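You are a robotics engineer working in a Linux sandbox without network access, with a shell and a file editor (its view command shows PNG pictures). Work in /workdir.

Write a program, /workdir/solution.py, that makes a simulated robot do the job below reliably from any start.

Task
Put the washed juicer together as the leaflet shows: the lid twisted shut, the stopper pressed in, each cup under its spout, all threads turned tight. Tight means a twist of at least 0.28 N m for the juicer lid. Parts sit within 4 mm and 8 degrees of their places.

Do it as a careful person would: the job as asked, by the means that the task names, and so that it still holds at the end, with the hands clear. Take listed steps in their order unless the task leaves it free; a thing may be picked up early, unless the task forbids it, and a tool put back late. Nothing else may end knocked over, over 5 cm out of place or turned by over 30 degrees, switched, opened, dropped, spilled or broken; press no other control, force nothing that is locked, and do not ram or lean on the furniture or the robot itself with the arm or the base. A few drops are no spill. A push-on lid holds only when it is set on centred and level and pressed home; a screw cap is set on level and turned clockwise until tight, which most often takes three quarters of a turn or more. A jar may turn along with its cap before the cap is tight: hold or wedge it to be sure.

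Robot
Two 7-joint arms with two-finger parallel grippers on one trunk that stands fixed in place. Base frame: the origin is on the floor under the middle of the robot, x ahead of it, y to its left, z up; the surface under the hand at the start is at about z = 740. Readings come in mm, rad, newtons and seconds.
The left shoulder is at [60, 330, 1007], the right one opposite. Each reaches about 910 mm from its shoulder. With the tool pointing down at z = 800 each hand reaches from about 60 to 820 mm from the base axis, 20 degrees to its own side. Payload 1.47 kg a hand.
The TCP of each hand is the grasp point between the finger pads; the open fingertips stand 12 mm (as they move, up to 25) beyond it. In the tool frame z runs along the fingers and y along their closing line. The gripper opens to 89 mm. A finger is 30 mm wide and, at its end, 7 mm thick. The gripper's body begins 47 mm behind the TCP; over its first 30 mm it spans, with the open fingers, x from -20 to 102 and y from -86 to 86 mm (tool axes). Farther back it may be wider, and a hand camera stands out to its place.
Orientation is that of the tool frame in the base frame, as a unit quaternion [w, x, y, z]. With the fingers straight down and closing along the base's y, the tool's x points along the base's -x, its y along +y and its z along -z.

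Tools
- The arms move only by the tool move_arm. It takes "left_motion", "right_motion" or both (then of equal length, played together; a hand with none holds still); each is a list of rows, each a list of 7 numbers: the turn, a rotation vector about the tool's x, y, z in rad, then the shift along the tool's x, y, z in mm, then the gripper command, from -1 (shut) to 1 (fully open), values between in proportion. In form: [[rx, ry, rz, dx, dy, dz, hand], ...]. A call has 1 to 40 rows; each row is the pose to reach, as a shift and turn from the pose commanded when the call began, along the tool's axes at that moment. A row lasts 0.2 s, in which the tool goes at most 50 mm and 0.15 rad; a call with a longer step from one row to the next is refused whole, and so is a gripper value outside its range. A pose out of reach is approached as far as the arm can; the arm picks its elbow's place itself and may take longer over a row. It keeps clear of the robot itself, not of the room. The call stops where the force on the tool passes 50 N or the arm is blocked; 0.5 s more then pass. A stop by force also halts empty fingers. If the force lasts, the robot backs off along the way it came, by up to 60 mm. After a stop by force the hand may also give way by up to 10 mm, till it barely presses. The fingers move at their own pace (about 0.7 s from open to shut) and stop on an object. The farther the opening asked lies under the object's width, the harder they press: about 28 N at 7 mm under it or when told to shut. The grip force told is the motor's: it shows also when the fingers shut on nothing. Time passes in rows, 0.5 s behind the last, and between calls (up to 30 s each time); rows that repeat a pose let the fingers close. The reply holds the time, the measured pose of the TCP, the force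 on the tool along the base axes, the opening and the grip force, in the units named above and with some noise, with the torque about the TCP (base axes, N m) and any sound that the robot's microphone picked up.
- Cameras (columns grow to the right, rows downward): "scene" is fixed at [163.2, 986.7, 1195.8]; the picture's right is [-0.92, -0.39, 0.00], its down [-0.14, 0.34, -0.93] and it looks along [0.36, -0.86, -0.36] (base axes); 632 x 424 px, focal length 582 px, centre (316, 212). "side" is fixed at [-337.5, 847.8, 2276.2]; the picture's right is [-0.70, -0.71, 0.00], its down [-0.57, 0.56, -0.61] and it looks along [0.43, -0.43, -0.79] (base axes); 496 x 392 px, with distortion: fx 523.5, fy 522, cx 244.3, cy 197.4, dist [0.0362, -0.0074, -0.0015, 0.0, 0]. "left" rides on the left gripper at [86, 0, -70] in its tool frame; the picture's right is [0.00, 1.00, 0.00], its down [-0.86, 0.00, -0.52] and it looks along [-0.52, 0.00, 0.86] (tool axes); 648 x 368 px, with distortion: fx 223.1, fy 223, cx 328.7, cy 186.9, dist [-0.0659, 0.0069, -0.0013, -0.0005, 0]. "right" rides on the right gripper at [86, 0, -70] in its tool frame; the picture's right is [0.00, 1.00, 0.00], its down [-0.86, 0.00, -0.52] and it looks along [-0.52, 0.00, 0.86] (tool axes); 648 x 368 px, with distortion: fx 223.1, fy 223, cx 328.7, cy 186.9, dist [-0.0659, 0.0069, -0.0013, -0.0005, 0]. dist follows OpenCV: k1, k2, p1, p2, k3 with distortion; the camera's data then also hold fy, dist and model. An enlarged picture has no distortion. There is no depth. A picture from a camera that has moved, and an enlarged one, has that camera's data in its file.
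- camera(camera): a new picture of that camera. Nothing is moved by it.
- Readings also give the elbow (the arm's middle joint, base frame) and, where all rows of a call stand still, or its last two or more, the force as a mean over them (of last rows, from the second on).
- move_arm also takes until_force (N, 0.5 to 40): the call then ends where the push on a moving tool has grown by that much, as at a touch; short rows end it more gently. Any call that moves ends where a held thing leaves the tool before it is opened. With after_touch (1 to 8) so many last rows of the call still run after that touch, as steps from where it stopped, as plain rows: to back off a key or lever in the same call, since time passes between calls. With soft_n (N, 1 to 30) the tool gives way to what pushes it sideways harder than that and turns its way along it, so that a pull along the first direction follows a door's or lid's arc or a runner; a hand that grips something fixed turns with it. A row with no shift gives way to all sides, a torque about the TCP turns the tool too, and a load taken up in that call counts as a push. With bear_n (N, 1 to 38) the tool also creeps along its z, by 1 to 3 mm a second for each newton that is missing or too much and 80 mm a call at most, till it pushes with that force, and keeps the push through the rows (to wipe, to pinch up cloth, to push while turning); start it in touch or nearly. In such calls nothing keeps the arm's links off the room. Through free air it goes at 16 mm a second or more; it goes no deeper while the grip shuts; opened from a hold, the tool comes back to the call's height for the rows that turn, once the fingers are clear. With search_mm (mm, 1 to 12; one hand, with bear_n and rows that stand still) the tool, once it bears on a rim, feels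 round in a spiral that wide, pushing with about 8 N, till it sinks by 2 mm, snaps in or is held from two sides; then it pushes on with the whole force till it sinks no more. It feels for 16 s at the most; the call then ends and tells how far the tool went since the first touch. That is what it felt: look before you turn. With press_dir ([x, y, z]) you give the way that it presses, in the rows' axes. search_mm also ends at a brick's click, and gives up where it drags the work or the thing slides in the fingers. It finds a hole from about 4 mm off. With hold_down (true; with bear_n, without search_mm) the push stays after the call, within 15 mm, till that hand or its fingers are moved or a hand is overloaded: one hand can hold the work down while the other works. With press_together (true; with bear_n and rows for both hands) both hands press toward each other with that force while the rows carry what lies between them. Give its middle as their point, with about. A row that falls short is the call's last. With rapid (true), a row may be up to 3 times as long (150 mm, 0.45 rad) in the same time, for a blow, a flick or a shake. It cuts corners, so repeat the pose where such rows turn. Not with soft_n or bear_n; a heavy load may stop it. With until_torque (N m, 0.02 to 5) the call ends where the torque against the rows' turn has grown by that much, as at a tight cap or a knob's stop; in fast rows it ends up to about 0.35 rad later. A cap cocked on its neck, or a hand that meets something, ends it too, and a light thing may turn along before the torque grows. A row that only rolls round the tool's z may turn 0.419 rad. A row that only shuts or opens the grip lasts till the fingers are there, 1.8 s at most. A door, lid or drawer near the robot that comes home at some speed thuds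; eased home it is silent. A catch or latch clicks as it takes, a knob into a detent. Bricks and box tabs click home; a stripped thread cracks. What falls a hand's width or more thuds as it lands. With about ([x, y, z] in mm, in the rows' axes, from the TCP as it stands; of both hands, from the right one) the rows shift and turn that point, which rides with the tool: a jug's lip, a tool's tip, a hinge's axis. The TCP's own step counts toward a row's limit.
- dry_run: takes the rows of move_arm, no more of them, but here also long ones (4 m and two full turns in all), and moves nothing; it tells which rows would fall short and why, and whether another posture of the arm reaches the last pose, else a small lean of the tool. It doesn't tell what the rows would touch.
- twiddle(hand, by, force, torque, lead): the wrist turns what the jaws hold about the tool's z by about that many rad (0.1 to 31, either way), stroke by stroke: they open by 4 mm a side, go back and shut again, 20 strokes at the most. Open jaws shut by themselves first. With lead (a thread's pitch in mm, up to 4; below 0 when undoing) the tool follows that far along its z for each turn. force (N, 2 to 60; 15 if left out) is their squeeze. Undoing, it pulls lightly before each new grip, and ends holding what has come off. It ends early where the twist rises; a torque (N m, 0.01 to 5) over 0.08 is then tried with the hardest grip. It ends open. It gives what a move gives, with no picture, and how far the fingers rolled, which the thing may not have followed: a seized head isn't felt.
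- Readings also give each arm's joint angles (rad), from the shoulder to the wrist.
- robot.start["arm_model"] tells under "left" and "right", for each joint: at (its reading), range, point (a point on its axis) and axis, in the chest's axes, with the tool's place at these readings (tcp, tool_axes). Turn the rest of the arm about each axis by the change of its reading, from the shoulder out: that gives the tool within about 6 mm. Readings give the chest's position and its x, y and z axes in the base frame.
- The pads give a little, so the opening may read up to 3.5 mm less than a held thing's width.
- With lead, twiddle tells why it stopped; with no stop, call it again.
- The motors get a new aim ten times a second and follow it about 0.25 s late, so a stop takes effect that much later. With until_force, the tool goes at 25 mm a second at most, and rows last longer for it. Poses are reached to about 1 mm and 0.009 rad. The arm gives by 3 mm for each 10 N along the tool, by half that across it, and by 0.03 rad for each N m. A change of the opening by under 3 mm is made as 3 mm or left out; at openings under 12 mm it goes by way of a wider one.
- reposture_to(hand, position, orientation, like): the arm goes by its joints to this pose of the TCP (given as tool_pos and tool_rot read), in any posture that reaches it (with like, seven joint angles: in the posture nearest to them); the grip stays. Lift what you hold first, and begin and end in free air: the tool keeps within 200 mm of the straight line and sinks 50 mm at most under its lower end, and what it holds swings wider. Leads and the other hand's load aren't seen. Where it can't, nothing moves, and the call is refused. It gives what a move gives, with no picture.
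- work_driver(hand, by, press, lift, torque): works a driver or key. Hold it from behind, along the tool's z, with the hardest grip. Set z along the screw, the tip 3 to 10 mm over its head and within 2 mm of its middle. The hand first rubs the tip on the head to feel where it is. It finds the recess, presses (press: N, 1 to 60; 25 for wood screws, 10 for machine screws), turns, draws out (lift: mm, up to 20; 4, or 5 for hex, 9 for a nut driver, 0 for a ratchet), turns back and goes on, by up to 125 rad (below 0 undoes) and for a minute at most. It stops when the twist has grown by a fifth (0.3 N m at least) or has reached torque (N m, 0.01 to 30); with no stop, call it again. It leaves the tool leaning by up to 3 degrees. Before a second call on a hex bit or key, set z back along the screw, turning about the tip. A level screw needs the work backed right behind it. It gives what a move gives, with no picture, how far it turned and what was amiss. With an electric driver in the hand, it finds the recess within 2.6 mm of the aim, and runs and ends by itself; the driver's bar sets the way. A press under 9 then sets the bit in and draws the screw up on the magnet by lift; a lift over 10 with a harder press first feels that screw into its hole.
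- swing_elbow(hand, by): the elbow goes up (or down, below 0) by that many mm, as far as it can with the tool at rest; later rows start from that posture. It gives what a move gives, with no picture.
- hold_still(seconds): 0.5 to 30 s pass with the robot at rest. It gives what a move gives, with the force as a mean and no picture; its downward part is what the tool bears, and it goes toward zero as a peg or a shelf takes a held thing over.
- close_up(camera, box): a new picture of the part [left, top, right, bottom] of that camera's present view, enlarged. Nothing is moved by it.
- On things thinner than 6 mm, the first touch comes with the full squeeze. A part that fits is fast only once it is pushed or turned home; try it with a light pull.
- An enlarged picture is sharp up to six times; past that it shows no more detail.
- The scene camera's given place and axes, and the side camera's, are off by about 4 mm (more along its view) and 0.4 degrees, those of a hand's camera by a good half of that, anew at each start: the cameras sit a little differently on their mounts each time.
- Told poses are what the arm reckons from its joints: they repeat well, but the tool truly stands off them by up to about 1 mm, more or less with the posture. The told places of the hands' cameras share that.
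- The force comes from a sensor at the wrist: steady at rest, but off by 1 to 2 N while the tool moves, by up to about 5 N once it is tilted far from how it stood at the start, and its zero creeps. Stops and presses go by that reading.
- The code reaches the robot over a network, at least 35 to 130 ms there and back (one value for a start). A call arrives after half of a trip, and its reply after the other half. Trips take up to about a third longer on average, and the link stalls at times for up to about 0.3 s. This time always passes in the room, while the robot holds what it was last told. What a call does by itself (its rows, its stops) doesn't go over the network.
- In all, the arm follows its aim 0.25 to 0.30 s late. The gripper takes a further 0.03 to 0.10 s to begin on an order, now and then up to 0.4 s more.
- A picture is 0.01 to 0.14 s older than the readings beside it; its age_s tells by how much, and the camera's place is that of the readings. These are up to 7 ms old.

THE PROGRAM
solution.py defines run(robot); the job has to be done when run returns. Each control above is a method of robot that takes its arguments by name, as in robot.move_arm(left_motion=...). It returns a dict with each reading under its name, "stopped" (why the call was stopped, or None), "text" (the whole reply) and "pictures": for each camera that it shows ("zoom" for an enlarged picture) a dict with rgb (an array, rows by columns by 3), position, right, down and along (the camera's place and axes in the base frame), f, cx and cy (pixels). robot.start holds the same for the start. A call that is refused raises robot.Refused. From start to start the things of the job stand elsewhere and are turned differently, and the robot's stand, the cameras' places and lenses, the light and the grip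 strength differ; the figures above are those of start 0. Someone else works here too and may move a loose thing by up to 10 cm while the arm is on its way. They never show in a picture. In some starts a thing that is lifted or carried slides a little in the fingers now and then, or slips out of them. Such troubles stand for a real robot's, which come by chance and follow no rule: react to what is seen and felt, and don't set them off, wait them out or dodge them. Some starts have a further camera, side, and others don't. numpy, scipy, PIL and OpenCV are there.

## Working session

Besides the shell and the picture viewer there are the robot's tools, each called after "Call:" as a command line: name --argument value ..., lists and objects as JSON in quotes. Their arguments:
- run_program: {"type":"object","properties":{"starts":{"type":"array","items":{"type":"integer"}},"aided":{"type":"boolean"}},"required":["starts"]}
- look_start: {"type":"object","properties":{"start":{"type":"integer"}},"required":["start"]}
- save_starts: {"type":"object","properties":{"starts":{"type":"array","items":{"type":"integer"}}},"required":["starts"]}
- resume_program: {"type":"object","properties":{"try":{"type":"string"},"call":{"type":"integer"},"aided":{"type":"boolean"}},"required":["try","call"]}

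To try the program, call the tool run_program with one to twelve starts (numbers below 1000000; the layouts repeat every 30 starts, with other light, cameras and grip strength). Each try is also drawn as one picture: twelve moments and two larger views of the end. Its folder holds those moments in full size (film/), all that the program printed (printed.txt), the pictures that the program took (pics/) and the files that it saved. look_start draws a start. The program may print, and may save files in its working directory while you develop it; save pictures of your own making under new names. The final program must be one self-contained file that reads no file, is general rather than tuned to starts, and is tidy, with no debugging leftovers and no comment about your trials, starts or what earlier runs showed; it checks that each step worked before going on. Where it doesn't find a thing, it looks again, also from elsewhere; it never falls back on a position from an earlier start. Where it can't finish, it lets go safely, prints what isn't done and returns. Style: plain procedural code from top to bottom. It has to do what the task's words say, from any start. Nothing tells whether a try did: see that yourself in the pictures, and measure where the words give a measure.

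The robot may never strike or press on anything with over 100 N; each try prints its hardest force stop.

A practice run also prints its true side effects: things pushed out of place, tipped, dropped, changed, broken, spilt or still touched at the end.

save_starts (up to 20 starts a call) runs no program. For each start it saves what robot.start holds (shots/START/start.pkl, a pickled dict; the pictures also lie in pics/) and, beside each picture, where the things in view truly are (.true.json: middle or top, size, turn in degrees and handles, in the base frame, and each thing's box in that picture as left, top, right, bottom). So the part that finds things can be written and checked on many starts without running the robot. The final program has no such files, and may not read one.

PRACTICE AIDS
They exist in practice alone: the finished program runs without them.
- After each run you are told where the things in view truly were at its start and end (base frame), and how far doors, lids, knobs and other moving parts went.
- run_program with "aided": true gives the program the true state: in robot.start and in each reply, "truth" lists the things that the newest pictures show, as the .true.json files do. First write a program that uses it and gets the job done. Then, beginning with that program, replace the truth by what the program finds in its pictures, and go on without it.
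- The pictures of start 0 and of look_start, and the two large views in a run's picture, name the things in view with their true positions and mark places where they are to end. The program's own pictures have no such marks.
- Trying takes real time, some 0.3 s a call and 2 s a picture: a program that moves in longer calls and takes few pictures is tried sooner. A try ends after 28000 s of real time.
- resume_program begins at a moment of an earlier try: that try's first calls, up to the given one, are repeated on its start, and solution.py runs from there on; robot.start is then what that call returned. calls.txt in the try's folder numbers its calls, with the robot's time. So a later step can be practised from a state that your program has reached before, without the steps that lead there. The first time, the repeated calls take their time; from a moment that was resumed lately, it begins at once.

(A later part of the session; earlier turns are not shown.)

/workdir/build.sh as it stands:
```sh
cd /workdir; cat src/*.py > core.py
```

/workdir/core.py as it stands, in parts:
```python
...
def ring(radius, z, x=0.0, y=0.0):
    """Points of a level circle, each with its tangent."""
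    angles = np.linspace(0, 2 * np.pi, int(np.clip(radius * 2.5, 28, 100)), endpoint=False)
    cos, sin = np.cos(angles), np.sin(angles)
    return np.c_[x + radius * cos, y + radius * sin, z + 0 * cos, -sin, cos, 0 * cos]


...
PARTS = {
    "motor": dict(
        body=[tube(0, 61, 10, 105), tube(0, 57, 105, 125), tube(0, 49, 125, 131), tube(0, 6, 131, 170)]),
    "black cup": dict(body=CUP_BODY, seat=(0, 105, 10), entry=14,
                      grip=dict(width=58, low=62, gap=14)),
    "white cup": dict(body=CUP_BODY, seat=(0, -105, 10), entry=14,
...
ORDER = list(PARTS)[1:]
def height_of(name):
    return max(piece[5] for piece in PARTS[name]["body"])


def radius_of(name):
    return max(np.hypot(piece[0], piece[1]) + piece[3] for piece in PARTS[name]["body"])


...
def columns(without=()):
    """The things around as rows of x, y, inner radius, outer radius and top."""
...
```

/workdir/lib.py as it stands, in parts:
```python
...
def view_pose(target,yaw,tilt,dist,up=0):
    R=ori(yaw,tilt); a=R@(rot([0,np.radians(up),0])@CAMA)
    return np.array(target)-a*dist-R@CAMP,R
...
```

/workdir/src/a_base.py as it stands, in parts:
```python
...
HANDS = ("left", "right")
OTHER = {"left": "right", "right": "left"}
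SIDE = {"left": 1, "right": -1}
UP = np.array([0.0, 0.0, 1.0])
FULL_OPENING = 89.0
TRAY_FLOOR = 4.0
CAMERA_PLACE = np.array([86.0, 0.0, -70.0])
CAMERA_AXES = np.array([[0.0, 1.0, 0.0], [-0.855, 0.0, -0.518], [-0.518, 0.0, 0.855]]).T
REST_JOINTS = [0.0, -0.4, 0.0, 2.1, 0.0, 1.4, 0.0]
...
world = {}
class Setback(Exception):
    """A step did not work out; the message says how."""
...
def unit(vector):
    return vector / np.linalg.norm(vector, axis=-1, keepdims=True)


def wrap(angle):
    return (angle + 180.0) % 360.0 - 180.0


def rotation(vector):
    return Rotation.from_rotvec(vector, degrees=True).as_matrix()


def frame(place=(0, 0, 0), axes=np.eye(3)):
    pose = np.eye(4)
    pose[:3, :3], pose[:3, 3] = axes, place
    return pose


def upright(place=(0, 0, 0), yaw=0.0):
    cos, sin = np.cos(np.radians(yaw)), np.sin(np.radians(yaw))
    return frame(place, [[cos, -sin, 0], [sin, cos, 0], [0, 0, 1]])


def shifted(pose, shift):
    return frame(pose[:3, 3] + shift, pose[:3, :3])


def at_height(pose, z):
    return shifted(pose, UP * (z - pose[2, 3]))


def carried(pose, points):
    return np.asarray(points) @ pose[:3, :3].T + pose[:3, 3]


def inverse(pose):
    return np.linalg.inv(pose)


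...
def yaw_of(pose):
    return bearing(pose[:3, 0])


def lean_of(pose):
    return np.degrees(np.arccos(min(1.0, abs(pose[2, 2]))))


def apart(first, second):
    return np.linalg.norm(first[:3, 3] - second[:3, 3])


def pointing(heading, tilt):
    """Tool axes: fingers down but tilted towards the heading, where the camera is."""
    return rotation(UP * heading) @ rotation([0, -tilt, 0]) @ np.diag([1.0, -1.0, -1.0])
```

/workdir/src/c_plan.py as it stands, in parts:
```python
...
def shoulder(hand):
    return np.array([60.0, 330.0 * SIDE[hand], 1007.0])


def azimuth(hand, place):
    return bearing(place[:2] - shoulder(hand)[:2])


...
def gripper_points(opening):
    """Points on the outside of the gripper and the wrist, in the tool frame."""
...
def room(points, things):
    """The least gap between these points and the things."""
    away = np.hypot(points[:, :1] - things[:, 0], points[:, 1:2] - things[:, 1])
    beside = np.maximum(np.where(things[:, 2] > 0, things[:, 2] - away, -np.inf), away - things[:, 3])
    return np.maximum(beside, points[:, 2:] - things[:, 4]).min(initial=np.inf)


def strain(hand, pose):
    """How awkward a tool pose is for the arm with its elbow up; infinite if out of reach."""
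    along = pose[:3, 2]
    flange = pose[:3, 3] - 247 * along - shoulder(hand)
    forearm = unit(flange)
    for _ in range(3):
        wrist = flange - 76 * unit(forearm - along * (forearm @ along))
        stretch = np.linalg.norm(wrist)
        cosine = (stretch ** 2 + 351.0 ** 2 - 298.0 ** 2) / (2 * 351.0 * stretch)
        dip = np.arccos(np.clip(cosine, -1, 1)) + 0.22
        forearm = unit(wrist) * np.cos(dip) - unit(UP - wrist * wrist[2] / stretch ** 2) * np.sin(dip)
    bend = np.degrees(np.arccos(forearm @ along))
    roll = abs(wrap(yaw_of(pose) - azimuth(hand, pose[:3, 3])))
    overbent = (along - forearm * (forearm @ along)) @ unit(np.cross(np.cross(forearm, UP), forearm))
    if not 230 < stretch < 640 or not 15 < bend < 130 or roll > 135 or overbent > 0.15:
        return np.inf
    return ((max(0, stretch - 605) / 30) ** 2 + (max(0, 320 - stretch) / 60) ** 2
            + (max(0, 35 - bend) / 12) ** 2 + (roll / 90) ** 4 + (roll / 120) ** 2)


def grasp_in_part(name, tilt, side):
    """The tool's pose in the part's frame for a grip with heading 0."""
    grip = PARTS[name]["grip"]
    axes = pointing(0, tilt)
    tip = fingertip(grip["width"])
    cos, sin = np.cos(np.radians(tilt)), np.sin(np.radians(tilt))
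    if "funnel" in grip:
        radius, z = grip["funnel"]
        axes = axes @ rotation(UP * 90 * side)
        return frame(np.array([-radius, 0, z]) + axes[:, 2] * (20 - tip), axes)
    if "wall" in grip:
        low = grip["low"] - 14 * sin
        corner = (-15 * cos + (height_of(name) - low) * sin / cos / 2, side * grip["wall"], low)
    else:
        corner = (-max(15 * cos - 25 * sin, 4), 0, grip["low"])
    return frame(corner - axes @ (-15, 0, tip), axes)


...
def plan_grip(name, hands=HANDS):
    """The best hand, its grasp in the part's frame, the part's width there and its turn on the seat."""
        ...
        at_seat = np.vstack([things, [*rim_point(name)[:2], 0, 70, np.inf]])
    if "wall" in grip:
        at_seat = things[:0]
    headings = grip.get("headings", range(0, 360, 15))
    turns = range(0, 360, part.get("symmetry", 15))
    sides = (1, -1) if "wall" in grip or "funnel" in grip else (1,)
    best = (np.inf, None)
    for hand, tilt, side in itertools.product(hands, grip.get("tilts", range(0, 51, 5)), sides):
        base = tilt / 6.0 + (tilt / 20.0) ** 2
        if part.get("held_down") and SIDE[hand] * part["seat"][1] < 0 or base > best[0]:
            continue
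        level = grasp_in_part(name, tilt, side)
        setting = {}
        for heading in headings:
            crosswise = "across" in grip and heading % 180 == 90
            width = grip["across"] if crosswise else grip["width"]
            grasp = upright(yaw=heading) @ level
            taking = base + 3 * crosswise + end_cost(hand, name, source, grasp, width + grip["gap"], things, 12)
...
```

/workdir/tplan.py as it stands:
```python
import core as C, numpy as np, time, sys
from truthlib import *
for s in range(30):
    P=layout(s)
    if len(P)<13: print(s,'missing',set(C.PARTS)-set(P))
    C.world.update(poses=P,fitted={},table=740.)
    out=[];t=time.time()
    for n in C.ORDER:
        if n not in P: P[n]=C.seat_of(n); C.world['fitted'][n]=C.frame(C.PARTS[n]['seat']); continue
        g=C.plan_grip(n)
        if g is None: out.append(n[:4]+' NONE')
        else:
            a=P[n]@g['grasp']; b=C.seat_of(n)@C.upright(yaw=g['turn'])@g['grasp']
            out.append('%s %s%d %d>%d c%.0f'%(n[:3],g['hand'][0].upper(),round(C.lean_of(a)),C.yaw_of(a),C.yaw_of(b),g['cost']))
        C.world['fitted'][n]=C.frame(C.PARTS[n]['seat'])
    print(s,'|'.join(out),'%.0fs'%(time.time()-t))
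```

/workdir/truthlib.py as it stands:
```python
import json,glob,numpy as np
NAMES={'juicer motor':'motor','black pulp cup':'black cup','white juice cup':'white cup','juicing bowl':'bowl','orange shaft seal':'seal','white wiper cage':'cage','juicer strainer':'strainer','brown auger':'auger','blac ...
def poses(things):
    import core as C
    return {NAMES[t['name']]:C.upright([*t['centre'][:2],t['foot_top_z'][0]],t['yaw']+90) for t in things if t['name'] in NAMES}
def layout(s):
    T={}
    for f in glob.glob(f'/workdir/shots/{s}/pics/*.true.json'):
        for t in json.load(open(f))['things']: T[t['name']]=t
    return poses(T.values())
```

```bash
cd /workdir && python3 - <<'E'
s=open('src/c_plan.py').read()
a=s.index('def strain'); b=s.index('def grasp_in_part')
s=s[:a]+'''def arm_shape(hand, pose):
    """The distance from shoulder to wrist and the forearm's direction, with the elbow up."""
    along = pose[:3, 2]
    flange = pose[:3, 3] - 247 * along - shoulder(hand)
    forearm = unit(flange)
    for _ in range(3):
        wrist = flange - 76 * unit(forearm - along * (forearm @ along))
        stretch = np.linalg.norm(wrist)
        cosine = (stretch ** 2 + 351.0 ** 2 - 298.0 ** 2) / (2 * 351.0 * stretch)
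        dip = np.arccos(np.clip(cosine, -1, 1)) + 0.22
        forearm = unit(wrist) * np.cos(dip) - unit(UP - wrist * wrist[2] / stretch ** 2) * np.sin(dip)
    return stretch, forearm


def strain(hand, pose):
    """How awkward a tool pose is for the arm; infinite if it is out of reach."""
    stretch, forearm = arm_shape(hand, pose)
    bend = np.degrees(np.arccos(forearm @ pose[:3, 2]))
    bent_back = pose[:3, 2] @ unit(UP - forearm * forearm[2])
    roll = abs(wrap(yaw_of(pose) - azimuth(hand, pose[:3, 3])))
    if not 230 < stretch < LONGEST_STRETCH or not 15 < bend < 130 or roll > 135 or bent_back > 0.15:
        return np.inf
    return ((max(0, stretch - 605) / 30) ** 2 + (max(0, 320 - stretch) / 60) ** 2
            + (max(0, 35 - bend) / 12) ** 2 + (roll / 90) ** 4 + (roll / 120) ** 2)


def within_reach(hand, pose):
    """The pose, drawn towards the shoulder at the same height if it is too far out."""
    for _ in range(3):
        excess = max(0.0, arm_shape(hand, pose)[0] - LONGEST_STRETCH)
        pose = shifted(pose, unit((shoulder(hand) - pose[:3, 3]) * (1, 1, 0)) * excess)
    return pose


'''+s[b:]
s=s.replace('''        base = tilt / 6.0 + (tilt / 20.0) ** 2
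        if part.get("held_down") and SIDE[hand] * part["seat"][1] < 0 or base > best[0]:''','''        base = tilt / 6.0 + (tilt / 20.0) ** 2 + 2 * (SIDE[hand] * (source[1, 3] - seat[1, 3]) < 0)
        if SIDE[hand] * part["seat"][1] < 0 or base > best[0]:''')
s+='''def view_pose(hand, target, axes, distance):
    """A reachable tool pose near these axes from which the hand's camera looks at the target."""
    outward = upright(yaw=azimuth(hand, target))[:3, 1]
    things, points = columns(), gripper_points(FULL_OPENING)
    options = []
    for extra in range(-30, 61, 5):
        tilted = rotation(-outward * extra) @ axes
        for away in range(int(distance), 500, 20):
            pose = frame(target - tilted @ (CAMERA_PLACE + CAMERA_AXES[:, 2] * away), tilted)
            if room(carried(pose, points), things) > 25:
                break
        options.append((strain(hand, pose) + abs(extra) / 8 + (away - distance) / 60, extra, pose))
    return within_reach(hand, min(options, key=lambda option: option[:2])[2])


'''
open('src/c_plan.py','w').write(s)
s=open('src/a_base.py').read()
s=s.replace("TRAY_FLOOR = 4.0\n","TRAY_FLOOR = 4.0\nLONGEST_STRETCH = 640.0\n")
open('src/a_base.py','w').write(s)
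E
cat > src/d_move.py <<'E'
# ---------------------------------------------------------------- moving

def call(control, **arguments):
    reply = getattr(world["robot"], control)(**arguments)
    if "left_tool_pos" in reply:
        world["reading"] = reply
    return reply


def tool(hand):
    w, x, y, z = world["reading"][hand + "_tool_rot"]
    return frame(world["reading"][hand + "_tool_pos"], Rotation.from_quat([x, y, z, w]).as_matrix())


def opening(hand):
    return world["reading"][hand + "_opening"]


def play(hand, poses, **options):
    """Send the tool through these poses in one call."""
    back = inverse(tool(hand))
    command = 2 * world["asked"][hand] / FULL_OPENING - 1
    rows = [[*Rotation.from_matrix((back @ pose)[:3, :3]).as_rotvec(), *(back @ pose)[:3, 3], command] for pose in poses]
    reply = call("move_arm", **{hand + "_motion": np.array(rows).tolist()}, **options)
    if "left the tool" in reply["text"] and world["holding"][hand]:
        raise Setback("it slipped out of the fingers")
    return reply


def between(hand, start, goal, step):
    """Poses on the straight way; the tool rolls the way round that keeps its camera outward."""
    rolls = [azimuth(hand, pose[:3, 3]) + wrap(yaw_of(pose) - azimuth(hand, pose[:3, 3])) for pose in (start, goal)]
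    first, last = (rotation(-UP * roll) @ pose[:3, :3] for roll, pose in zip(rolls, (start, goal)))
    lean = Rotation.from_matrix(last @ first.T).as_rotvec(degrees=True)
    count = int(max(apart(start, goal) / step, (abs(rolls[1] - rolls[0]) + np.linalg.norm(lean)) / 7.5)) + 1
    return [frame(start[:3, 3] + (goal[:3, 3] - start[:3, 3]) * part,
                  rotation(UP * (rolls[0] + (rolls[1] - rolls[0]) * part)) @ rotation(lean * part) @ first)
            for part in np.arange(1, count + 1) / count]


def follow(hand, poses):
    for first in range(0, len(poses), 40):
        reply = play(hand, poses[first:first + 40])
        if reply["stopped"] or apart(tool(hand), poses[first:first + 40][-1]) > 15:
            raise Setback(f"the {hand} arm did not get where it was sent")


def move(hand, goal, step=38.0, exact=False):
    """Go straight to a pose through free air."""
    follow(hand, between(hand, tool(hand), goal, step))
    for _ in range(2):
        if exact and apart(tool(hand), goal) > 0.3:
            play(hand, between(hand, tool(hand), goal, step))


def travel(hand, goal, load=None):
    """Go to a pose over all that stands on the way; load is the held part's pose in the tool frame."""
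    start, name = tool(hand), world["holding"][hand]
    things = columns(without=[name])
    way = [start] + between(hand, start, goal, 30)
    points = gripper_points(opening(hand))
    if name:
        rims = [ring(outer, z, x, y)[::2, :3] for x, y, _, outer, *ends in PARTS[name]["body"] for z in ends]
        points = np.vstack([points, carried(load, np.vstack(rims))])
    solid = things * (1, 1, 0, 1, 1)
    height = min(start[2, 3], goal[2, 3])
    for pose in way:
        while room(carried(at_height(pose, height), points), solid) < 12:
            height += 5
    corners = [start, at_height(start, max(height, start[2, 3])), at_height(goal, max(height, goal[2, 3])), goal]
    for first, last in zip(corners, corners[1:]):
        if not np.allclose(first, last, atol=0.01):
            poses = between(hand, first, last, 38.0)
            follow(hand, [within_reach(hand, pose) for pose in poses])


def set_grip(hand, width):
    world["asked"][hand] = width
    play(hand, [tool(hand)])
    return opening(hand)


def rest(hand):
    """Draw the empty hand back out of the other one's way, into its usual posture."""
    goal = frame((260, 375 * SIDE[hand], 1130), pointing(0, 0))
    if apart(tool(hand), goal) > 20:
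        facing_back = abs(wrap(yaw_of(tool(hand)) - azimuth(hand, tool(hand)[:3, 3]))) > 140
        travel(hand, frame(goal[:3, 3], (tool(hand) if facing_back else goal)[:3, :3]))
    if np.abs(np.subtract(world["reading"][hand + "_joint angles"], REST_JOINTS)).max() > 0.9:
        x, y, z, w = Rotation.from_matrix(goal[:3, :3]).as_quat()
        call("reposture_to", hand=hand, position=goal[:3, 3].tolist(), orientation=[w, x, y, z], like=REST_JOINTS)


E
cat > dev.py <<'E'
import pickle, numpy as np, time, os
np.set_printoptions(precision=2,suppress=True,linewidth=170)
import truthlib
def start(C,robot):
    C.world.update(robot=robot,reading=robot.start,poses={},fitted={},table=740.,asked={'left':89.,'right':89.},holding={'left':None,'right':None})
def zoom(C,hand,pts,tag,log):
    cam=C.tool(hand)@C.frame(C.CAMERA_PLACE,C.CAMERA_AXES)
    d=C.carried(C.inverse(cam),pts); u=d[:,:2]/np.maximum(d[:,2:],20); u=u*(1-0.06*np.minimum((u*u).sum(1,keepdims=True),2.2))*223+(328.7,186.9)
    lo=np.clip(u.min(0)-4,0,(640,360)); hi=np.clip(u.max(0)+4,lo+8,(648,368))
    r=C.call('close_up',camera=hand,box=[int(v) for v in(*lo,*hi)])
    log.append(dict(tag=tag,hand=hand,pic=r['pictures']['zoom'],tool={h:C.tool(h) for h in C.HANDS},opening={h:C.opening(h) for h in C.HANDS},q=C.world['reading'][hand+'_joint angles'],truth=truthlib.poses(r.get('truth',[]))))
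    return log[-1]
E
cat > solution.py <<'E'
import sys; sys.path.insert(0,'/workdir')
import core as C, dev, truthlib, numpy as np, pickle, time
from core import *
def run(robot):
    dev.start(C,robot); log=[]; t0=time.time()
    P=truthlib.poses(robot.start['truth']); world['poses']=P
    def q(h): return np.array(world['reading'][h+'_joint angles'])
    for h in HANDS:
        rest(h); print(h,'rest',q(h),tool(h)[:3,3],world['reading']['time'],round(time.time()-t0))
    for h in HANDS:
        travel(h,frame((440,270*SIDE[h],1130),pointing(0,30))); print(h,'survey',q(h))
    for h in HANDS:
        for x in (420,640):
            pts=[(x+a,270*SIDE[h]+b,760) for a in(-190,190) for b in(-340,340)]
            P.update(dev.zoom(C,h,pts,'survey',log)['truth'])
    def box(n,m=12):
        return carried(P[n],np.vstack([ring(radius_of(n)+m,z)[:,:3] for z in(0,height_of(n))]))
    for h in HANDS:
        rest(OTHER[h])
        T=P['motor'][:3,3]+UP*110; az=azimuth(h,T)
        for dh,tl,d in [(-75,10,200),(-35,30,260),(0,5,190),(35,30,260),(75,10,200)]:
            travel(h,view_pose(h,T,pointing(az+dh,tl),d)); print(h,'cal',q(h),round(lean_of(tool(h))),tool(h)[:3,3])
            dev.zoom(C,h,np.vstack([box('motor',5),carried(P['motor'],[(a,b,10) for a in(-55,55) for b in(-145,145)])]),'cal',log)
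    plans={}
    for n in ORDER:
        plans[n]=plan_grip(n); world['fitted'][n]=frame(PARTS[n]['seat'])
    world['fitted']={}
    for h in HANDS[::-1]:
        rest(OTHER[h])
        for n in ORDER:
            if plans[n]['hand']!=h: continue
            G=P[n]@plans[n]['grasp']; T=P[n][:3,3]+UP*height_of(n)*0.8
            try:
                travel(h,view_pose(h,T,pointing(yaw_of(G),min(lean_of(G),25)),200)); print(h,n,q(h),round(lean_of(tool(h))),tool(h)[:3,3],world['reading']['time'],round(time.time()-t0))
                dev.zoom(C,h,box(n,25),'look '+n,log)
            except Setback as e: print(n,e,world['reading']['text'][-400:])
    pickle.dump((P,log),open('log.pkl','wb'))
E
sh build.sh; python3 tplan.py | cut -c1-260 | sed -n '1p;2p;4p;10p;23p;29p'
```

```text
0 bla L15 105>-65 c13|whi R15 105>68 c12|bow L0 0>-6 c0|sea R0 0>39 c0|sto R0 29>39 c3|gat L10 0>-6 c6|cag R0 29>23 c0|str R0 0>23 c0|aug L0 -14>-20 c0|lid L0 29>-21 c1|hop R45 29>23 c13|pus R15 -59>39 c8 2s
1 bla L0 -14>-63 c0|whi R0 -14>57 c0|bow L0 0>-3 c0|sea R5 14>27 c1|sto R5 0>26 c2|gat L40 -90>-93 c20|cag R0 -30>-33 c2|str R5 0>72 c2|aug L10 -30>-33 c2|lid L10 45>-33 c3|hop R45 14>56 c13|pus R25 -59>27 c9 1s
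3 bla L0 -14>-56 c1|whi R0 0>63 c2|bow L0 -12>-12 c0|sea R0 0>32 c1|sto R0 14>33 c3|gat L15 0>3 c7|cag R0 29>32 c0|str R0 0>32 c0|aug L0 -11>-11 c0|lid L0 15>-26 c0|hop R45 29>48 c13|pus R15 -59>33 c7 1s
9 bla L0 -14>-62 c1|whi R0 -14>58 c2|bow L0 -14>-17 c0|sea R0 0>43 c0|sto R0 14>27 c3|gat L25 -90>-92 c12|cag R0 29>27 c0|str R0 0>43 c0|aug L0 -14>-16 c0|lid L0 14>-32 c0|hop R45 29>43 c13|pus R10 29>43 c7 1s
22 bla L10 -90>-56 c11|whi R15 -75>63 c11|bow L0 0>4 c0|sea R0 0>48 c0|sto R0 29>49 c3|gat L10 0>4 c6|cag R0 29>34 c0|str R0 0>4 c0|aug L0 0>4 c0|lid L0 29>-26 c0|hop R45 29>19 c13|pus L10 -59>-26 c8 1s
28 bla L0 0>-53 c0|whi R10 59>66 c3|bow L0 -14>-9 c0|sea L0 -30>-9 c2|sto R10 -14>35 c3|gat L15 0>6 c6|cag R20 59>65 c5|str R25 44>20 c6|aug L0 0>6 c0|lid L0 29>-9 c0|hop R45 29>-9 c13|pus L25 -45>-9 c10 1s
```

Call:
run_program --starts '[18,8,28,9]' --aided true

```text
start 18: the program ran to its end; ended at 112 s after 64 calls; force stops 0; side effects: none; picture: runs/013_start18/film.png
truly, at the start (base frame, mm): juicer motor middle [642.0, 69.0, 825.0], turned -85.0 degrees; black pulp cup middle [488.0, 283.0, 794.0], turned -90.0 degrees; white juice cup middle [486.0, -350.0, 794.0], turned -90.0 degrees; juicing bowl middle [700.0, 375.0, 777.0], turned -90.0 degrees; orange shaft seal middle [606.0, -155.0, 748.0], turned -90.0 degrees; white wiper cage middle [708.0, -182.0, 776.0], turned -90.0 degrees; juicer strainer middle [711.0, -330.0, 782.0], turned -90.0 degrees; brown auger middle [586.0, 305.0, 784.0], turned -90.0 degrees; black hopper middle [505.0, -180.0, 765.0], turned -90.0 degrees; red pusher middle [590.0, -350.0, 790.0], turned -90.0 degrees; orange pulp gate middle [563.0, -277.0, 762.0], turned -90.0 degrees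; juicer lid middle [518.0, 438.0, 798.0], turned -90.0 degrees; orange juice stopper middle [596.0, -220.0, 757.0], turned -90.0 degrees; blue tray middle [608.0, 375.0, 746.0], turned -90.0 degrees
truly, at the end (base frame, mm): juicer motor middle [642.0, 69.0, 825.0], turned -85.0 degrees; black pulp cup middle [488.0, 283.0, 794.0], turned -90.0 degrees; white juice cup middle [486.0, -350.0, 794.0], turned -90.0 degrees; juicing bowl middle [700.0, 375.0, 777.0], turned -90.0 degrees; orange shaft seal middle [606.0, -155.0, 748.0], turned -90.0 degrees; white wiper cage middle [708.0, -182.0, 776.0], turned -90.0 degrees; juicer strainer middle [711.0, -330.0, 782.0], turned -90.0 degrees; brown auger middle [586.0, 305.0, 784.0], turned -90.0 degrees; black hopper middle [505.0, -180.0, 765.0], turned -90.0 degrees; red pusher middle [590.0, -350.0, 790.0], turned -90.0 degrees; orange pulp gate middle [563.0, -277.0, 762.0], turned -90.0 degrees; juicer lid middle [518.0, 438.0, 798.0], turned -90.0 degrees; orange juice stopper middle [596.0, -220.0, 757.0], turned -90.0 degrees; blue tray middle [608.0, 375.0, 746.0], turned -90.0 degrees; tea towel middle [200.0, -625.0, 999.0], its own corners [[416.0, -619.0, 847.0], [-3.0, -613.0, 833.0], [-12.0, -632.0, 852.0], [395.0, -641.0, 835.0]], 6% lying open; juicer leaflet middle [934.0, 349.0, 873.0], turned -101.0 degrees
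left rest [-0.21 -0.88 -0.01  2.25 -0.    1.77 -0.22] [ 260.3  375.2 1129.9] 15.2 8
right rest [-0.21 -0.88 -0.01  2.25  0.    1.77 -0.22] [ 260.2 -375.1 1130.3] 30.2 16
left survey [-0.17 -0.74  0.27  2.37  0.17  0.98  0.02]
right survey [-0.17 -0.74  0.27  2.38  0.16  0.97  0.02]
left cal [ 0.2   0.58  0.23  1.31  0.04  1.22 -1.35] 10 [643.4  69.6 952.8]
left cal [ 0.08  0.19  0.23  1.85  0.46  0.75 -1.02] 30 [ 624.9   98.7 1006.4]
left cal [ 0.39  0.55  0.05  1.38 -0.04  1.13  0.02] 5 [645.5  66.6 943.9]
left cal [ 0.65  0.19 -0.12  1.85 -0.47  0.76  1.03] 30 [ 608.5   63.4 1005.5]
left cal [ 0.58  0.57 -0.14  1.32 -0.1   1.21  1.39] 10 [641.3  68.6 952.5]
right cal [ 0.34  0.84  0.61  0.99 -0.64  1.35  1.6 ] 12 [635.5  62.9 952.6]
right cal [ 0.17  0.51  0.73  1.51 -0.87  0.98  1.18] 30 [ 607.3   69.5 1005.7]
right cal [ 0.14  0.89  0.87  1.09 -0.69  1.25  0.3 ] 10 [639.3  66.4 943.2]
right cal [-0.39  0.82  1.26  1.52 -0.61  0.89 -0.36] 30 [ 629.1   37.8 1006.4]
right cal [ 0.03  1.02  1.11  1.   -0.74  1.37 -1.05] 12 [634.8  63.8 951.1]
right white cup [-1.74  0.24  1.75  2.2  -0.28  1.    0.17] 0 [ 503.2 -349.5  924.9] 74.2 51
right seal [-0.39  0.56  0.85  1.86 -0.72  0.91  1.34] 10 [ 605.  -154.1  854.2] 77.2 54
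right stopper [-0.73  0.61  1.07  1.9  -0.68  0.94  0.38] 5 [ 604.7 -218.4  867.6] 79.6 56
right cage [-0.48  0.91  1.05  1.38 -0.76  1.13 -0.19] 10 [ 707.9 -182.1  897.8] 81.4 58
right strainer [-0.68  0.76  0.94  1.5  -0.7   1.05  0.39] 10 [ 710.  -330.5  907.5] 83.8 60
right hopper [-1.38  0.27  1.71  2.43 -0.58  0.56  0.51] 15 [ 496.5 -180.2  879.1] 86.2 63
right pusher [-1.8  -0.34  1.87  2.15 -0.12  0.71  1.24] 25 [ 577.5 -326.3  916.7] 89.5 66
left black cup [ 0.65 -0.03 -0.54  2.19 -0.02  0.98  0.12] 0 [505.9 283.4 926.1] 95.3 70
left bowl [ 0.23  0.78 -0.47  1.19  0.35  1.25 -0.5 ] 0 [717.  369.5 897.3] 97.5 72
left gate [ 0.76  0.98  0.04  0.95  0.34  0.92 -0.96] 25 [ 563.3 -251.2  871.7] 103.8 76
left auger [ 0.53  0.24 -0.52  1.96  0.17  0.89 -0.34] 5 [593.7 303.6 910.7] 109.6 80
left lid [ 0.44  0.01 -0.67  2.16  0.    0.89  0.04] 5 [525.9 439.7 932.2] 111.5 82

start 8: the program crashed; ended at 85 s after 48 calls; force stops 0; side effects: tea towel is still touched; picture: runs/013_start8/film.png
truly, at the start (base frame, mm): juicer motor middle [539.0, 115.0, 825.0], turned -85.0 degrees; black pulp cup middle [392.0, 336.0, 794.0], turned -91.0 degrees; white juice cup middle [386.0, -300.0, 794.0], turned -90.0 degrees; juicing bowl middle [606.0, 423.0, 777.0], turned -91.0 degrees; orange shaft seal middle [506.0, -105.0, 748.0], turned -90.0 degrees; white wiper cage middle [608.0, -132.0, 776.0], turned -90.0 degrees; juicer strainer middle [611.0, -280.0, 782.0], turned -90.0 degrees; brown auger middle [490.0, 356.0, 784.0], turned -91.0 degrees; black hopper middle [405.0, -130.0, 765.0], turned -90.0 degrees; red pusher middle [490.0, -300.0, 790.0], turned -90.0 degrees; orange pulp gate middle [463.0, -227.0, 762.0], turned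 -90.0 degrees; juicer lid middle [425.0, 490.0, 798.0], turned -91.0 degrees; orange juice stopper middle [496.0, -170.0, 757.0], turned -90.0 degrees; green tray middle [508.0, -205.0, 748.0], turned -90.0 degrees
truly, at the end (base frame, mm): juicer motor middle [539.0, 115.0, 825.0], turned -85.0 degrees; black pulp cup middle [392.0, 336.0, 794.0], turned -91.0 degrees; white juice cup middle [386.0, -300.0, 794.0], turned -90.0 degrees; juicing bowl middle [606.0, 423.0, 777.0], turned -91.0 degrees; orange shaft seal middle [506.0, -105.0, 748.0], turned -90.0 degrees; white wiper cage middle [608.0, -132.0, 776.0], turned -90.0 degrees; juicer strainer middle [611.0, -280.0, 782.0], turned -90.0 degrees; brown auger middle [490.0, 356.0, 784.0], turned -91.0 degrees; black hopper middle [405.0, -130.0, 765.0], turned -90.0 degrees; red pusher middle [490.0, -300.0, 790.0], turned -90.0 degrees; orange pulp gate middle [463.0, -227.0, 762.0], turned -90.0 degrees; juicer lid middle [425.0, 490.0, 798.0], turned -91.0 degrees; orange juice stopper middle [496.0, -170.0, 757.0], turned -90.0 degrees; green tray middle [508.0, -205.0, 748.0], turned -90.0 degrees
 [ 504.   109.8 1005.6]
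right cal [ 0.14  0.86  1.03  1.23 -0.75  1.34  0.36] 5 [542.9 118.3 944.5]
right cal [-0.5   0.85  1.49  1.76 -0.74  0.87 -0.26] 30 [ 532.5   81.2 1005.7]
right cal [ 0.04  1.02  1.28  1.16 -0.81  1.46 -0.95] 10 [538.8 114.8 951.4]
white cup the right arm did not get where it was sent [83.0, -502.0, 1249.0]
right joints allow a turn about the tool's z of: [2.967, -4.014]
the right forearm leant on something, up to 75 N
chest position: [-0.2, 1.2, 1007.0]
chest axes: [[1.0, -0.0001, 0.0002], [0.0001, 1.0, -0.0013], [-0.0002, 0.0013, 1.0]]
stops so far: 1
stopped in row 18 (right hand): the arm was blocked (forearm on something outside); the commanded pose is now the measured one
right seal [-0.52  0.55  1.07  2.   -0.59  0.95  0.86] 0 [ 523.7 -104.7  852. ] 74.0 68
right stopper [-0.82  0.48  1.26  2.11 -0.58  0.95  0.5 ] 0 [ 513.3 -166.2  866. ] 75.4 70
right cage [-0.44  0.83  1.14  1.55 -0.77  1.27 -0.24] 0 [ 617.3 -116.5  896.8] 77.5 71
right strainer [-0.72  0.63  1.03  1.68 -0.59  1.18  0.46] 0 [ 627.9 -279.1  907.6] 80.0 73
right hopper [-1.51  0.46  2.03  2.56 -0.65  0.72  0.48] 10 [ 404.9 -130.7  880.8] 82.3 76
pusher the right arm did not get where it was sent 76, -0.792, 0.773, 0.175]
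right_elbow: [92.0, -499.0, 1249.9]
right joints allow a turn about the tool's z of: [3.491, -3.491]
the right forearm leant on something, up to 32 N
chest position: [-0.0, 0.1, 1006.9]
chest axes: [[1.0, -0.0001, 0.0], [0.0001, 1.0, -0.0004], [0.0, 0.0004, 1.0]]
stops so far: 2
stopped in row 4 (right hand): the arm was blocked; the commanded pose is now the measured one
Traceback (most recent call last):
  File "solution.py", line 29, in run
    rest(OTHER[h])
    ~~~~^^^^^^^^^^
  File "/workdir/core.py", line 425, in rest
    travel(hand, frame(goal[:3, 3], (tool(hand) if facing_back else goal)[:3, :3]))
    ~~~~~~^^^^^^^^^^^^^^^^^^^^^^^^^^^^^^^^^^^^^^^^^^^^^^^^^^^^^^^^^^^^^^^^^^^^^^^^^
  File "/workdir/core.py", line 411, in travel
    follow(hand, [within_reach(hand, pose) for pose in poses])
    ~~~~~~^^^^^^^^^^^^^^^^^^^^^^^^^^^^^^^^^^^^^^^^^^^^^^^^^^^^
  File "/workdir/core.py", line 382, in follow
    raise Setback(f"the {hand} arm did not get where it was sent")
core.Setback: the right arm did not get where it was sent

start 28: the program crashed; ended at 84 s after 43 calls; force stops 0; side effects: tea towel is still touched; picture: runs/013_start28/film.png
truly, at the start (base frame, mm): juicer motor middle [641.0, 169.0, 825.0], turned -84.0 degrees; black pulp cup middle [488.0, 383.0, 794.0], turned -90.0 degrees; white juice cup middle [486.0, -250.0, 794.0], turned -90.0 degrees; juicing bowl middle [700.0, 475.0, 777.0], turned -90.0 degrees; orange shaft seal middle [606.0, -55.0, 748.0], turned -90.0 degrees; white wiper cage middle [708.0, -82.0, 776.0], turned -90.0 degrees; juicer strainer middle [711.0, -230.0, 782.0], turned -90.0 degrees; brown auger middle [586.0, 405.0, 784.0], turned -90.0 degrees; black hopper middle [505.0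, -80.0, 765.0], turned -90.0 degrees; red pusher middle [590.0, -250.0, 790.0], turned -90.0 degrees; orange pulp gate middle [563.0, -177.0, 762.0], turned -90.0 degrees; juicer lid middle [518.0, 538.0, 798.0], turned -90.0 degrees; orange juice stopper middle [596.0, -120.0, 757.0], turned -90.0 degrees; green tray middle [608.0, -155.0, 748.0], turned -90.0 degrees
truly, at the end (base frame, mm): juicer motor middle [641.0, 169.0, 825.0], turned -84.0 degrees; black pulp cup middle [488.0, 383.0, 794.0], turned -90.0 degrees; white juice cup middle [486.0, -250.0, 794.0], turned -90.0 degrees; juicing bowl middle [700.0, 475.0, 777.0], turned -90.0 degrees; orange shaft seal middle [606.0, -55.0, 748.0], turned -90.0 degrees; white wiper cage middle [708.0, -82.0, 776.0], turned -90.0 degrees; juicer strainer middle [711.0, -230.0, 782.0], turned -90.0 degrees; brown auger middle [586.0, 405.0, 784.0], turned -90.0 degrees; black hopper middle [505.0, -80.0, 765.0], turned -90.0 degrees; red pusher middle [590.0, -250.0, 790.0], turned -90.0 degrees; orange pulp gate middle [563.0, -177.0, 762.0], turned -90.0 degrees; juicer lid middle [518.0, 538.0, 798.0], turned -90.0 degrees; orange juice stopper middle [596.0, -120.0, 757.0], turned -90.0 degrees; green tray middle [608.0, -155.0, 748.0], turned -90.0 degrees
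ght cal [ 0.13  1.07  1.14  1.01 -0.85  1.18 -1.04] 20 [620.8 152.  949.2]
white cup the right arm did not get where it was sent joints allow a turn about the tool's z of: [4.014, -2.967]
the right forearm leant on something, up to 36 N
chest position: [-0.0, -0.1, 1006.9]
chest axes: [[1.0, 0.0, 0.0], [0.0, 1.0, 0.0], [0.0, 0.0, 1.0]]
hardest press of base, trunk or arm so far: 35 N
stops so far: 1
stopped in row 12 (right hand): the arm was blocked (forearm on something outside); the commanded pose is now the measured one
right stopper [-0.3   0.51  0.81  1.87 -0.64  0.87  1.09] 10 [ 596.  -119.5  867.7] 77.7 59
right cage [-0.46  0.94  1.1   1.46 -0.72  0.94 -0.38] 20 [698.8 -97.8 897.1] 80.8 61
strainer the right arm did not get where it was sent n about the tool's z of: [4.014, -2.793]
the right forearm leant on something, up to 73 N
chest position: [0.1, 0.3, 1006.9]
chest axes: [[1.0, -0.0001, -0.0001], [0.0001, 1.0, -0.0004], [0.0001, 0.0004, 1.0]]
hardest press of base, trunk or arm so far: 35 N
stops so far: 2
stopped in row 3 (right hand): the arm was blocked (forearm on something outside); the commanded pose is now the measured one
hopper the right arm did not get where it was sent w a turn about the tool's z of: [4.014, -2.967]
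the right forearm leant on something, up to 70 N
chest position: [0.1, 0.8, 1007.0]
chest axes: [[1.0, 0.0, -0.0002], [0.0, 1.0, -0.0009], [0.0002, 0.0009, 1.0]]
hardest press of base, trunk or arm so far: 35 N
stops so far: 3
stopped in row 2 (right hand): the arm was blocked (forearm on something outside); the commanded pose is now the measured one
Traceback (most recent call last):
  File "solution.py", line 29, in run
    rest(OTHER[h])
    ~~~~^^^^^^^^^^
  File "/workdir/core.py", line 425, in rest
    travel(hand, frame(goal[:3, 3], (tool(hand) if facing_back else goal)[:3, :3]))
    ~~~~~~^^^^^^^^^^^^^^^^^^^^^^^^^^^^^^^^^^^^^^^^^^^^^^^^^^^^^^^^^^^^^^^^^^^^^^^^^
  File "/workdir/core.py", line 411, in travel
    follow(hand, [within_reach(hand, pose) for pose in poses])
    ~~~~~~^^^^^^^^^^^^^^^^^^^^^^^^^^^^^^^^^^^^^^^^^^^^^^^^^^^^
  File "/workdir/core.py", line 382, in follow
    raise Setback(f"the {hand} arm did not get where it was sent")
core.Setback: the right arm did not get where it was sent

start 9: the program ran to its end; ended at 112 s after 65 calls; force stops 0; side effects: none; picture: runs/013_start9/film.png
truly, at the start (base frame, mm): juicer motor middle [546.0, 21.0, 825.0], turned -92.0 degrees; black pulp cup middle [388.0, 233.0, 794.0], turned -90.0 degrees; white juice cup middle [386.0, -400.0, 794.0], turned -90.0 degrees; juicing bowl middle [600.0, 325.0, 777.0], turned -90.0 degrees; orange shaft seal middle [506.0, -205.0, 748.0], turned -90.0 degrees; white wiper cage middle [608.0, -232.0, 776.0], turned -90.0 degrees; juicer strainer middle [611.0, -380.0, 782.0], turned -90.0 degrees; brown auger middle [486.0, 255.0, 784.0], turned -90.0 degrees; black hopper middle [405.0, -230.0, 765.0], turned -90.0 degrees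; red pusher middle [490.0, -400.0, 790.0], turned -90.0 degrees; orange pulp gate middle [463.0, -327.0, 762.0], turned -90.0 degrees; juicer lid middle [418.0, 388.0, 798.0], turned -90.0 degrees; orange juice stopper middle [496.0, -270.0, 757.0], turned -90.0 degrees; green tray middle [508.0, -305.0, 748.0], turned -90.0 degrees; blue tray middle [508.0, 325.0, 746.0], turned -90.0 degrees; juicer leaflet middle [804.0, 290.0, 873.0], turned -94.0 degrees
truly, at the end (base frame, mm): juicer motor middle [546.0, 21.0, 825.0], turned -92.0 degrees; black pulp cup middle [388.0, 233.0, 794.0], turned -90.0 degrees; white juice cup middle [386.0, -400.0, 794.0], turned -90.0 degrees; juicing bowl middle [600.0, 325.0, 777.0], turned -90.0 degrees; orange shaft seal middle [506.0, -205.0, 748.0], turned -90.0 degrees; white wiper cage middle [608.0, -232.0, 776.0], turned -90.0 degrees; juicer strainer middle [611.0, -380.0, 782.0], turned -90.0 degrees; brown auger middle [486.0, 255.0, 784.0], turned -90.0 degrees; black hopper middle [405.0, -230.0, 765.0], turned -90.0 degrees; red pusher middle [490.0, -400.0, 790.0], turned -90.0 degrees; orange pulp gate middle [463.0, -327.0, 762.0], turned -90.0 degrees; juicer lid middle [418.0, 388.0, 798.0], turned -90.0 degrees; orange juice stopper middle [496.0, -270.0, 757.0], turned -90.0 degrees; blue tray middle [508.0, 325.0, 746.0], turned -90.0 degrees; tea towel middle [100.0, -675.0, 999.0], its own corners [[316.0, -669.0, 847.0], [-103.0, -663.0, 833.0], [-112.0, -682.0, 852.0], [295.0, -691.0, 835.0]], 6% lying open; juicer leaflet middle [804.0, 290.0, 873.0], turned -94.0 degrees
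left rest [-0.21 -0.88 -0.01  2.25 -0.    1.77 -0.22] [ 259.7  374.6 1130. ] 15.0 8
right rest [-0.22 -0.88  0.    2.25  0.    1.77 -0.22] [ 259.8 -375.4 1129.8] 31.8 17
left survey [-0.17 -0.74  0.27  2.37  0.16  0.97  0.03]
right survey [-0.18 -0.74  0.27  2.37  0.17  0.97  0.01]
left cal [ 0.3   0.34  0.23  1.67  0.1   1.1  -1.4 ] 10 [545.6  20.7 952.7]
left cal [ 0.22 -0.01  0.21  2.08  0.53  0.74 -1.08] 30 [ 532.7   52.7 1007. ]
left cal [ 0.4   0.33  0.19  1.72 -0.07  1.01  0.04] 5 [550.   18.2 943.4]
left cal [ 0.53 -0.01  0.17  2.09 -0.53  0.74  1.09] 30 [ 512.    19.9 1005.9]
left cal [ 0.51  0.34  0.14  1.66 -0.24  1.12  1.49] 10 [545.5  20.2 951.9]
right cal [ 0.04  0.58  0.86  1.5  -0.63  1.29  1.7 ] 10 [547.2  20.5 952.3]
right cal [-0.28  0.14  1.08  1.98 -0.68  0.81  1.17] 30 [ 512.1   20.2 1007. ]
right cal [-0.16  0.64  1.04  1.57 -0.6   1.18  0.37] 5 [548.8  22.8 943.5]
right cal [-0.87  0.71  1.6   2.   -0.59  0.76 -0.32] 30 [ 535.1  -10.9 1006.2]
right cal [-0.31  0.87  1.32  1.51 -0.7   1.31 -0.92] 10 [545.9  20.8 951.9]
right white cup [-2.2   0.71  2.12  2.47 -0.65  1.18  0.59] 0 [ 403.7 -405.2  926.2] 75.4 55
right seal [-0.81  0.42  1.14  2.15 -0.5   0.87  0.62] 0 [ 522.7 -204.2  851.7] 78.4 58
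right stopper [-1.13  0.37  1.33  2.22 -0.47  0.89  0.22] 0 [ 513.2 -266.7  865.6] 79.8 59
right cage [-0.65  0.69  1.07  1.67 -0.65  1.18  0.07] 0 [ 623.1 -223.7  896.2] 81.4 61
right strainer [-0.87  0.6   0.98  1.69 -0.54  1.15  0.26] 0 [ 628.1 -379.8  907.3] 83.2 63
right hopper [-1.97  0.59  2.14  2.69 -0.61  0.72  0.15] 11 [ 407.4 -235.6  878.3] 85.6 65
right pusher [-1.94  0.6   1.83  2.33 -0.61  0.93 -0.26] 10 [ 490.7 -400.1  920.1] 87.4 67
left black cup [ 0.58 -0.34 -0.28  2.49 -0.11  0.98  0.12] 0 [404.6 227.9 925.9] 96.5 72
left bowl [ 0.38  0.38 -0.41  1.78  0.18  1.01 -0.37] 0 [617.6 320.2 898.3] 98.6 74
left gate [ 0.86  0.84  0.13  1.23  0.24  0.74 -0.79] 25 [ 462.4 -299.5  871.6] 104.8 79
left auger [ 0.51  0.01 -0.33  2.21 -0.01  0.93 -0.07] 0 [503.3 249.9 910.5] 110.5 83
left lid [ 0.38 -0.3  -0.52  2.42 -0.17  0.99  0.24] 1 [433.6 392.9 930.1] 112.3 85
```

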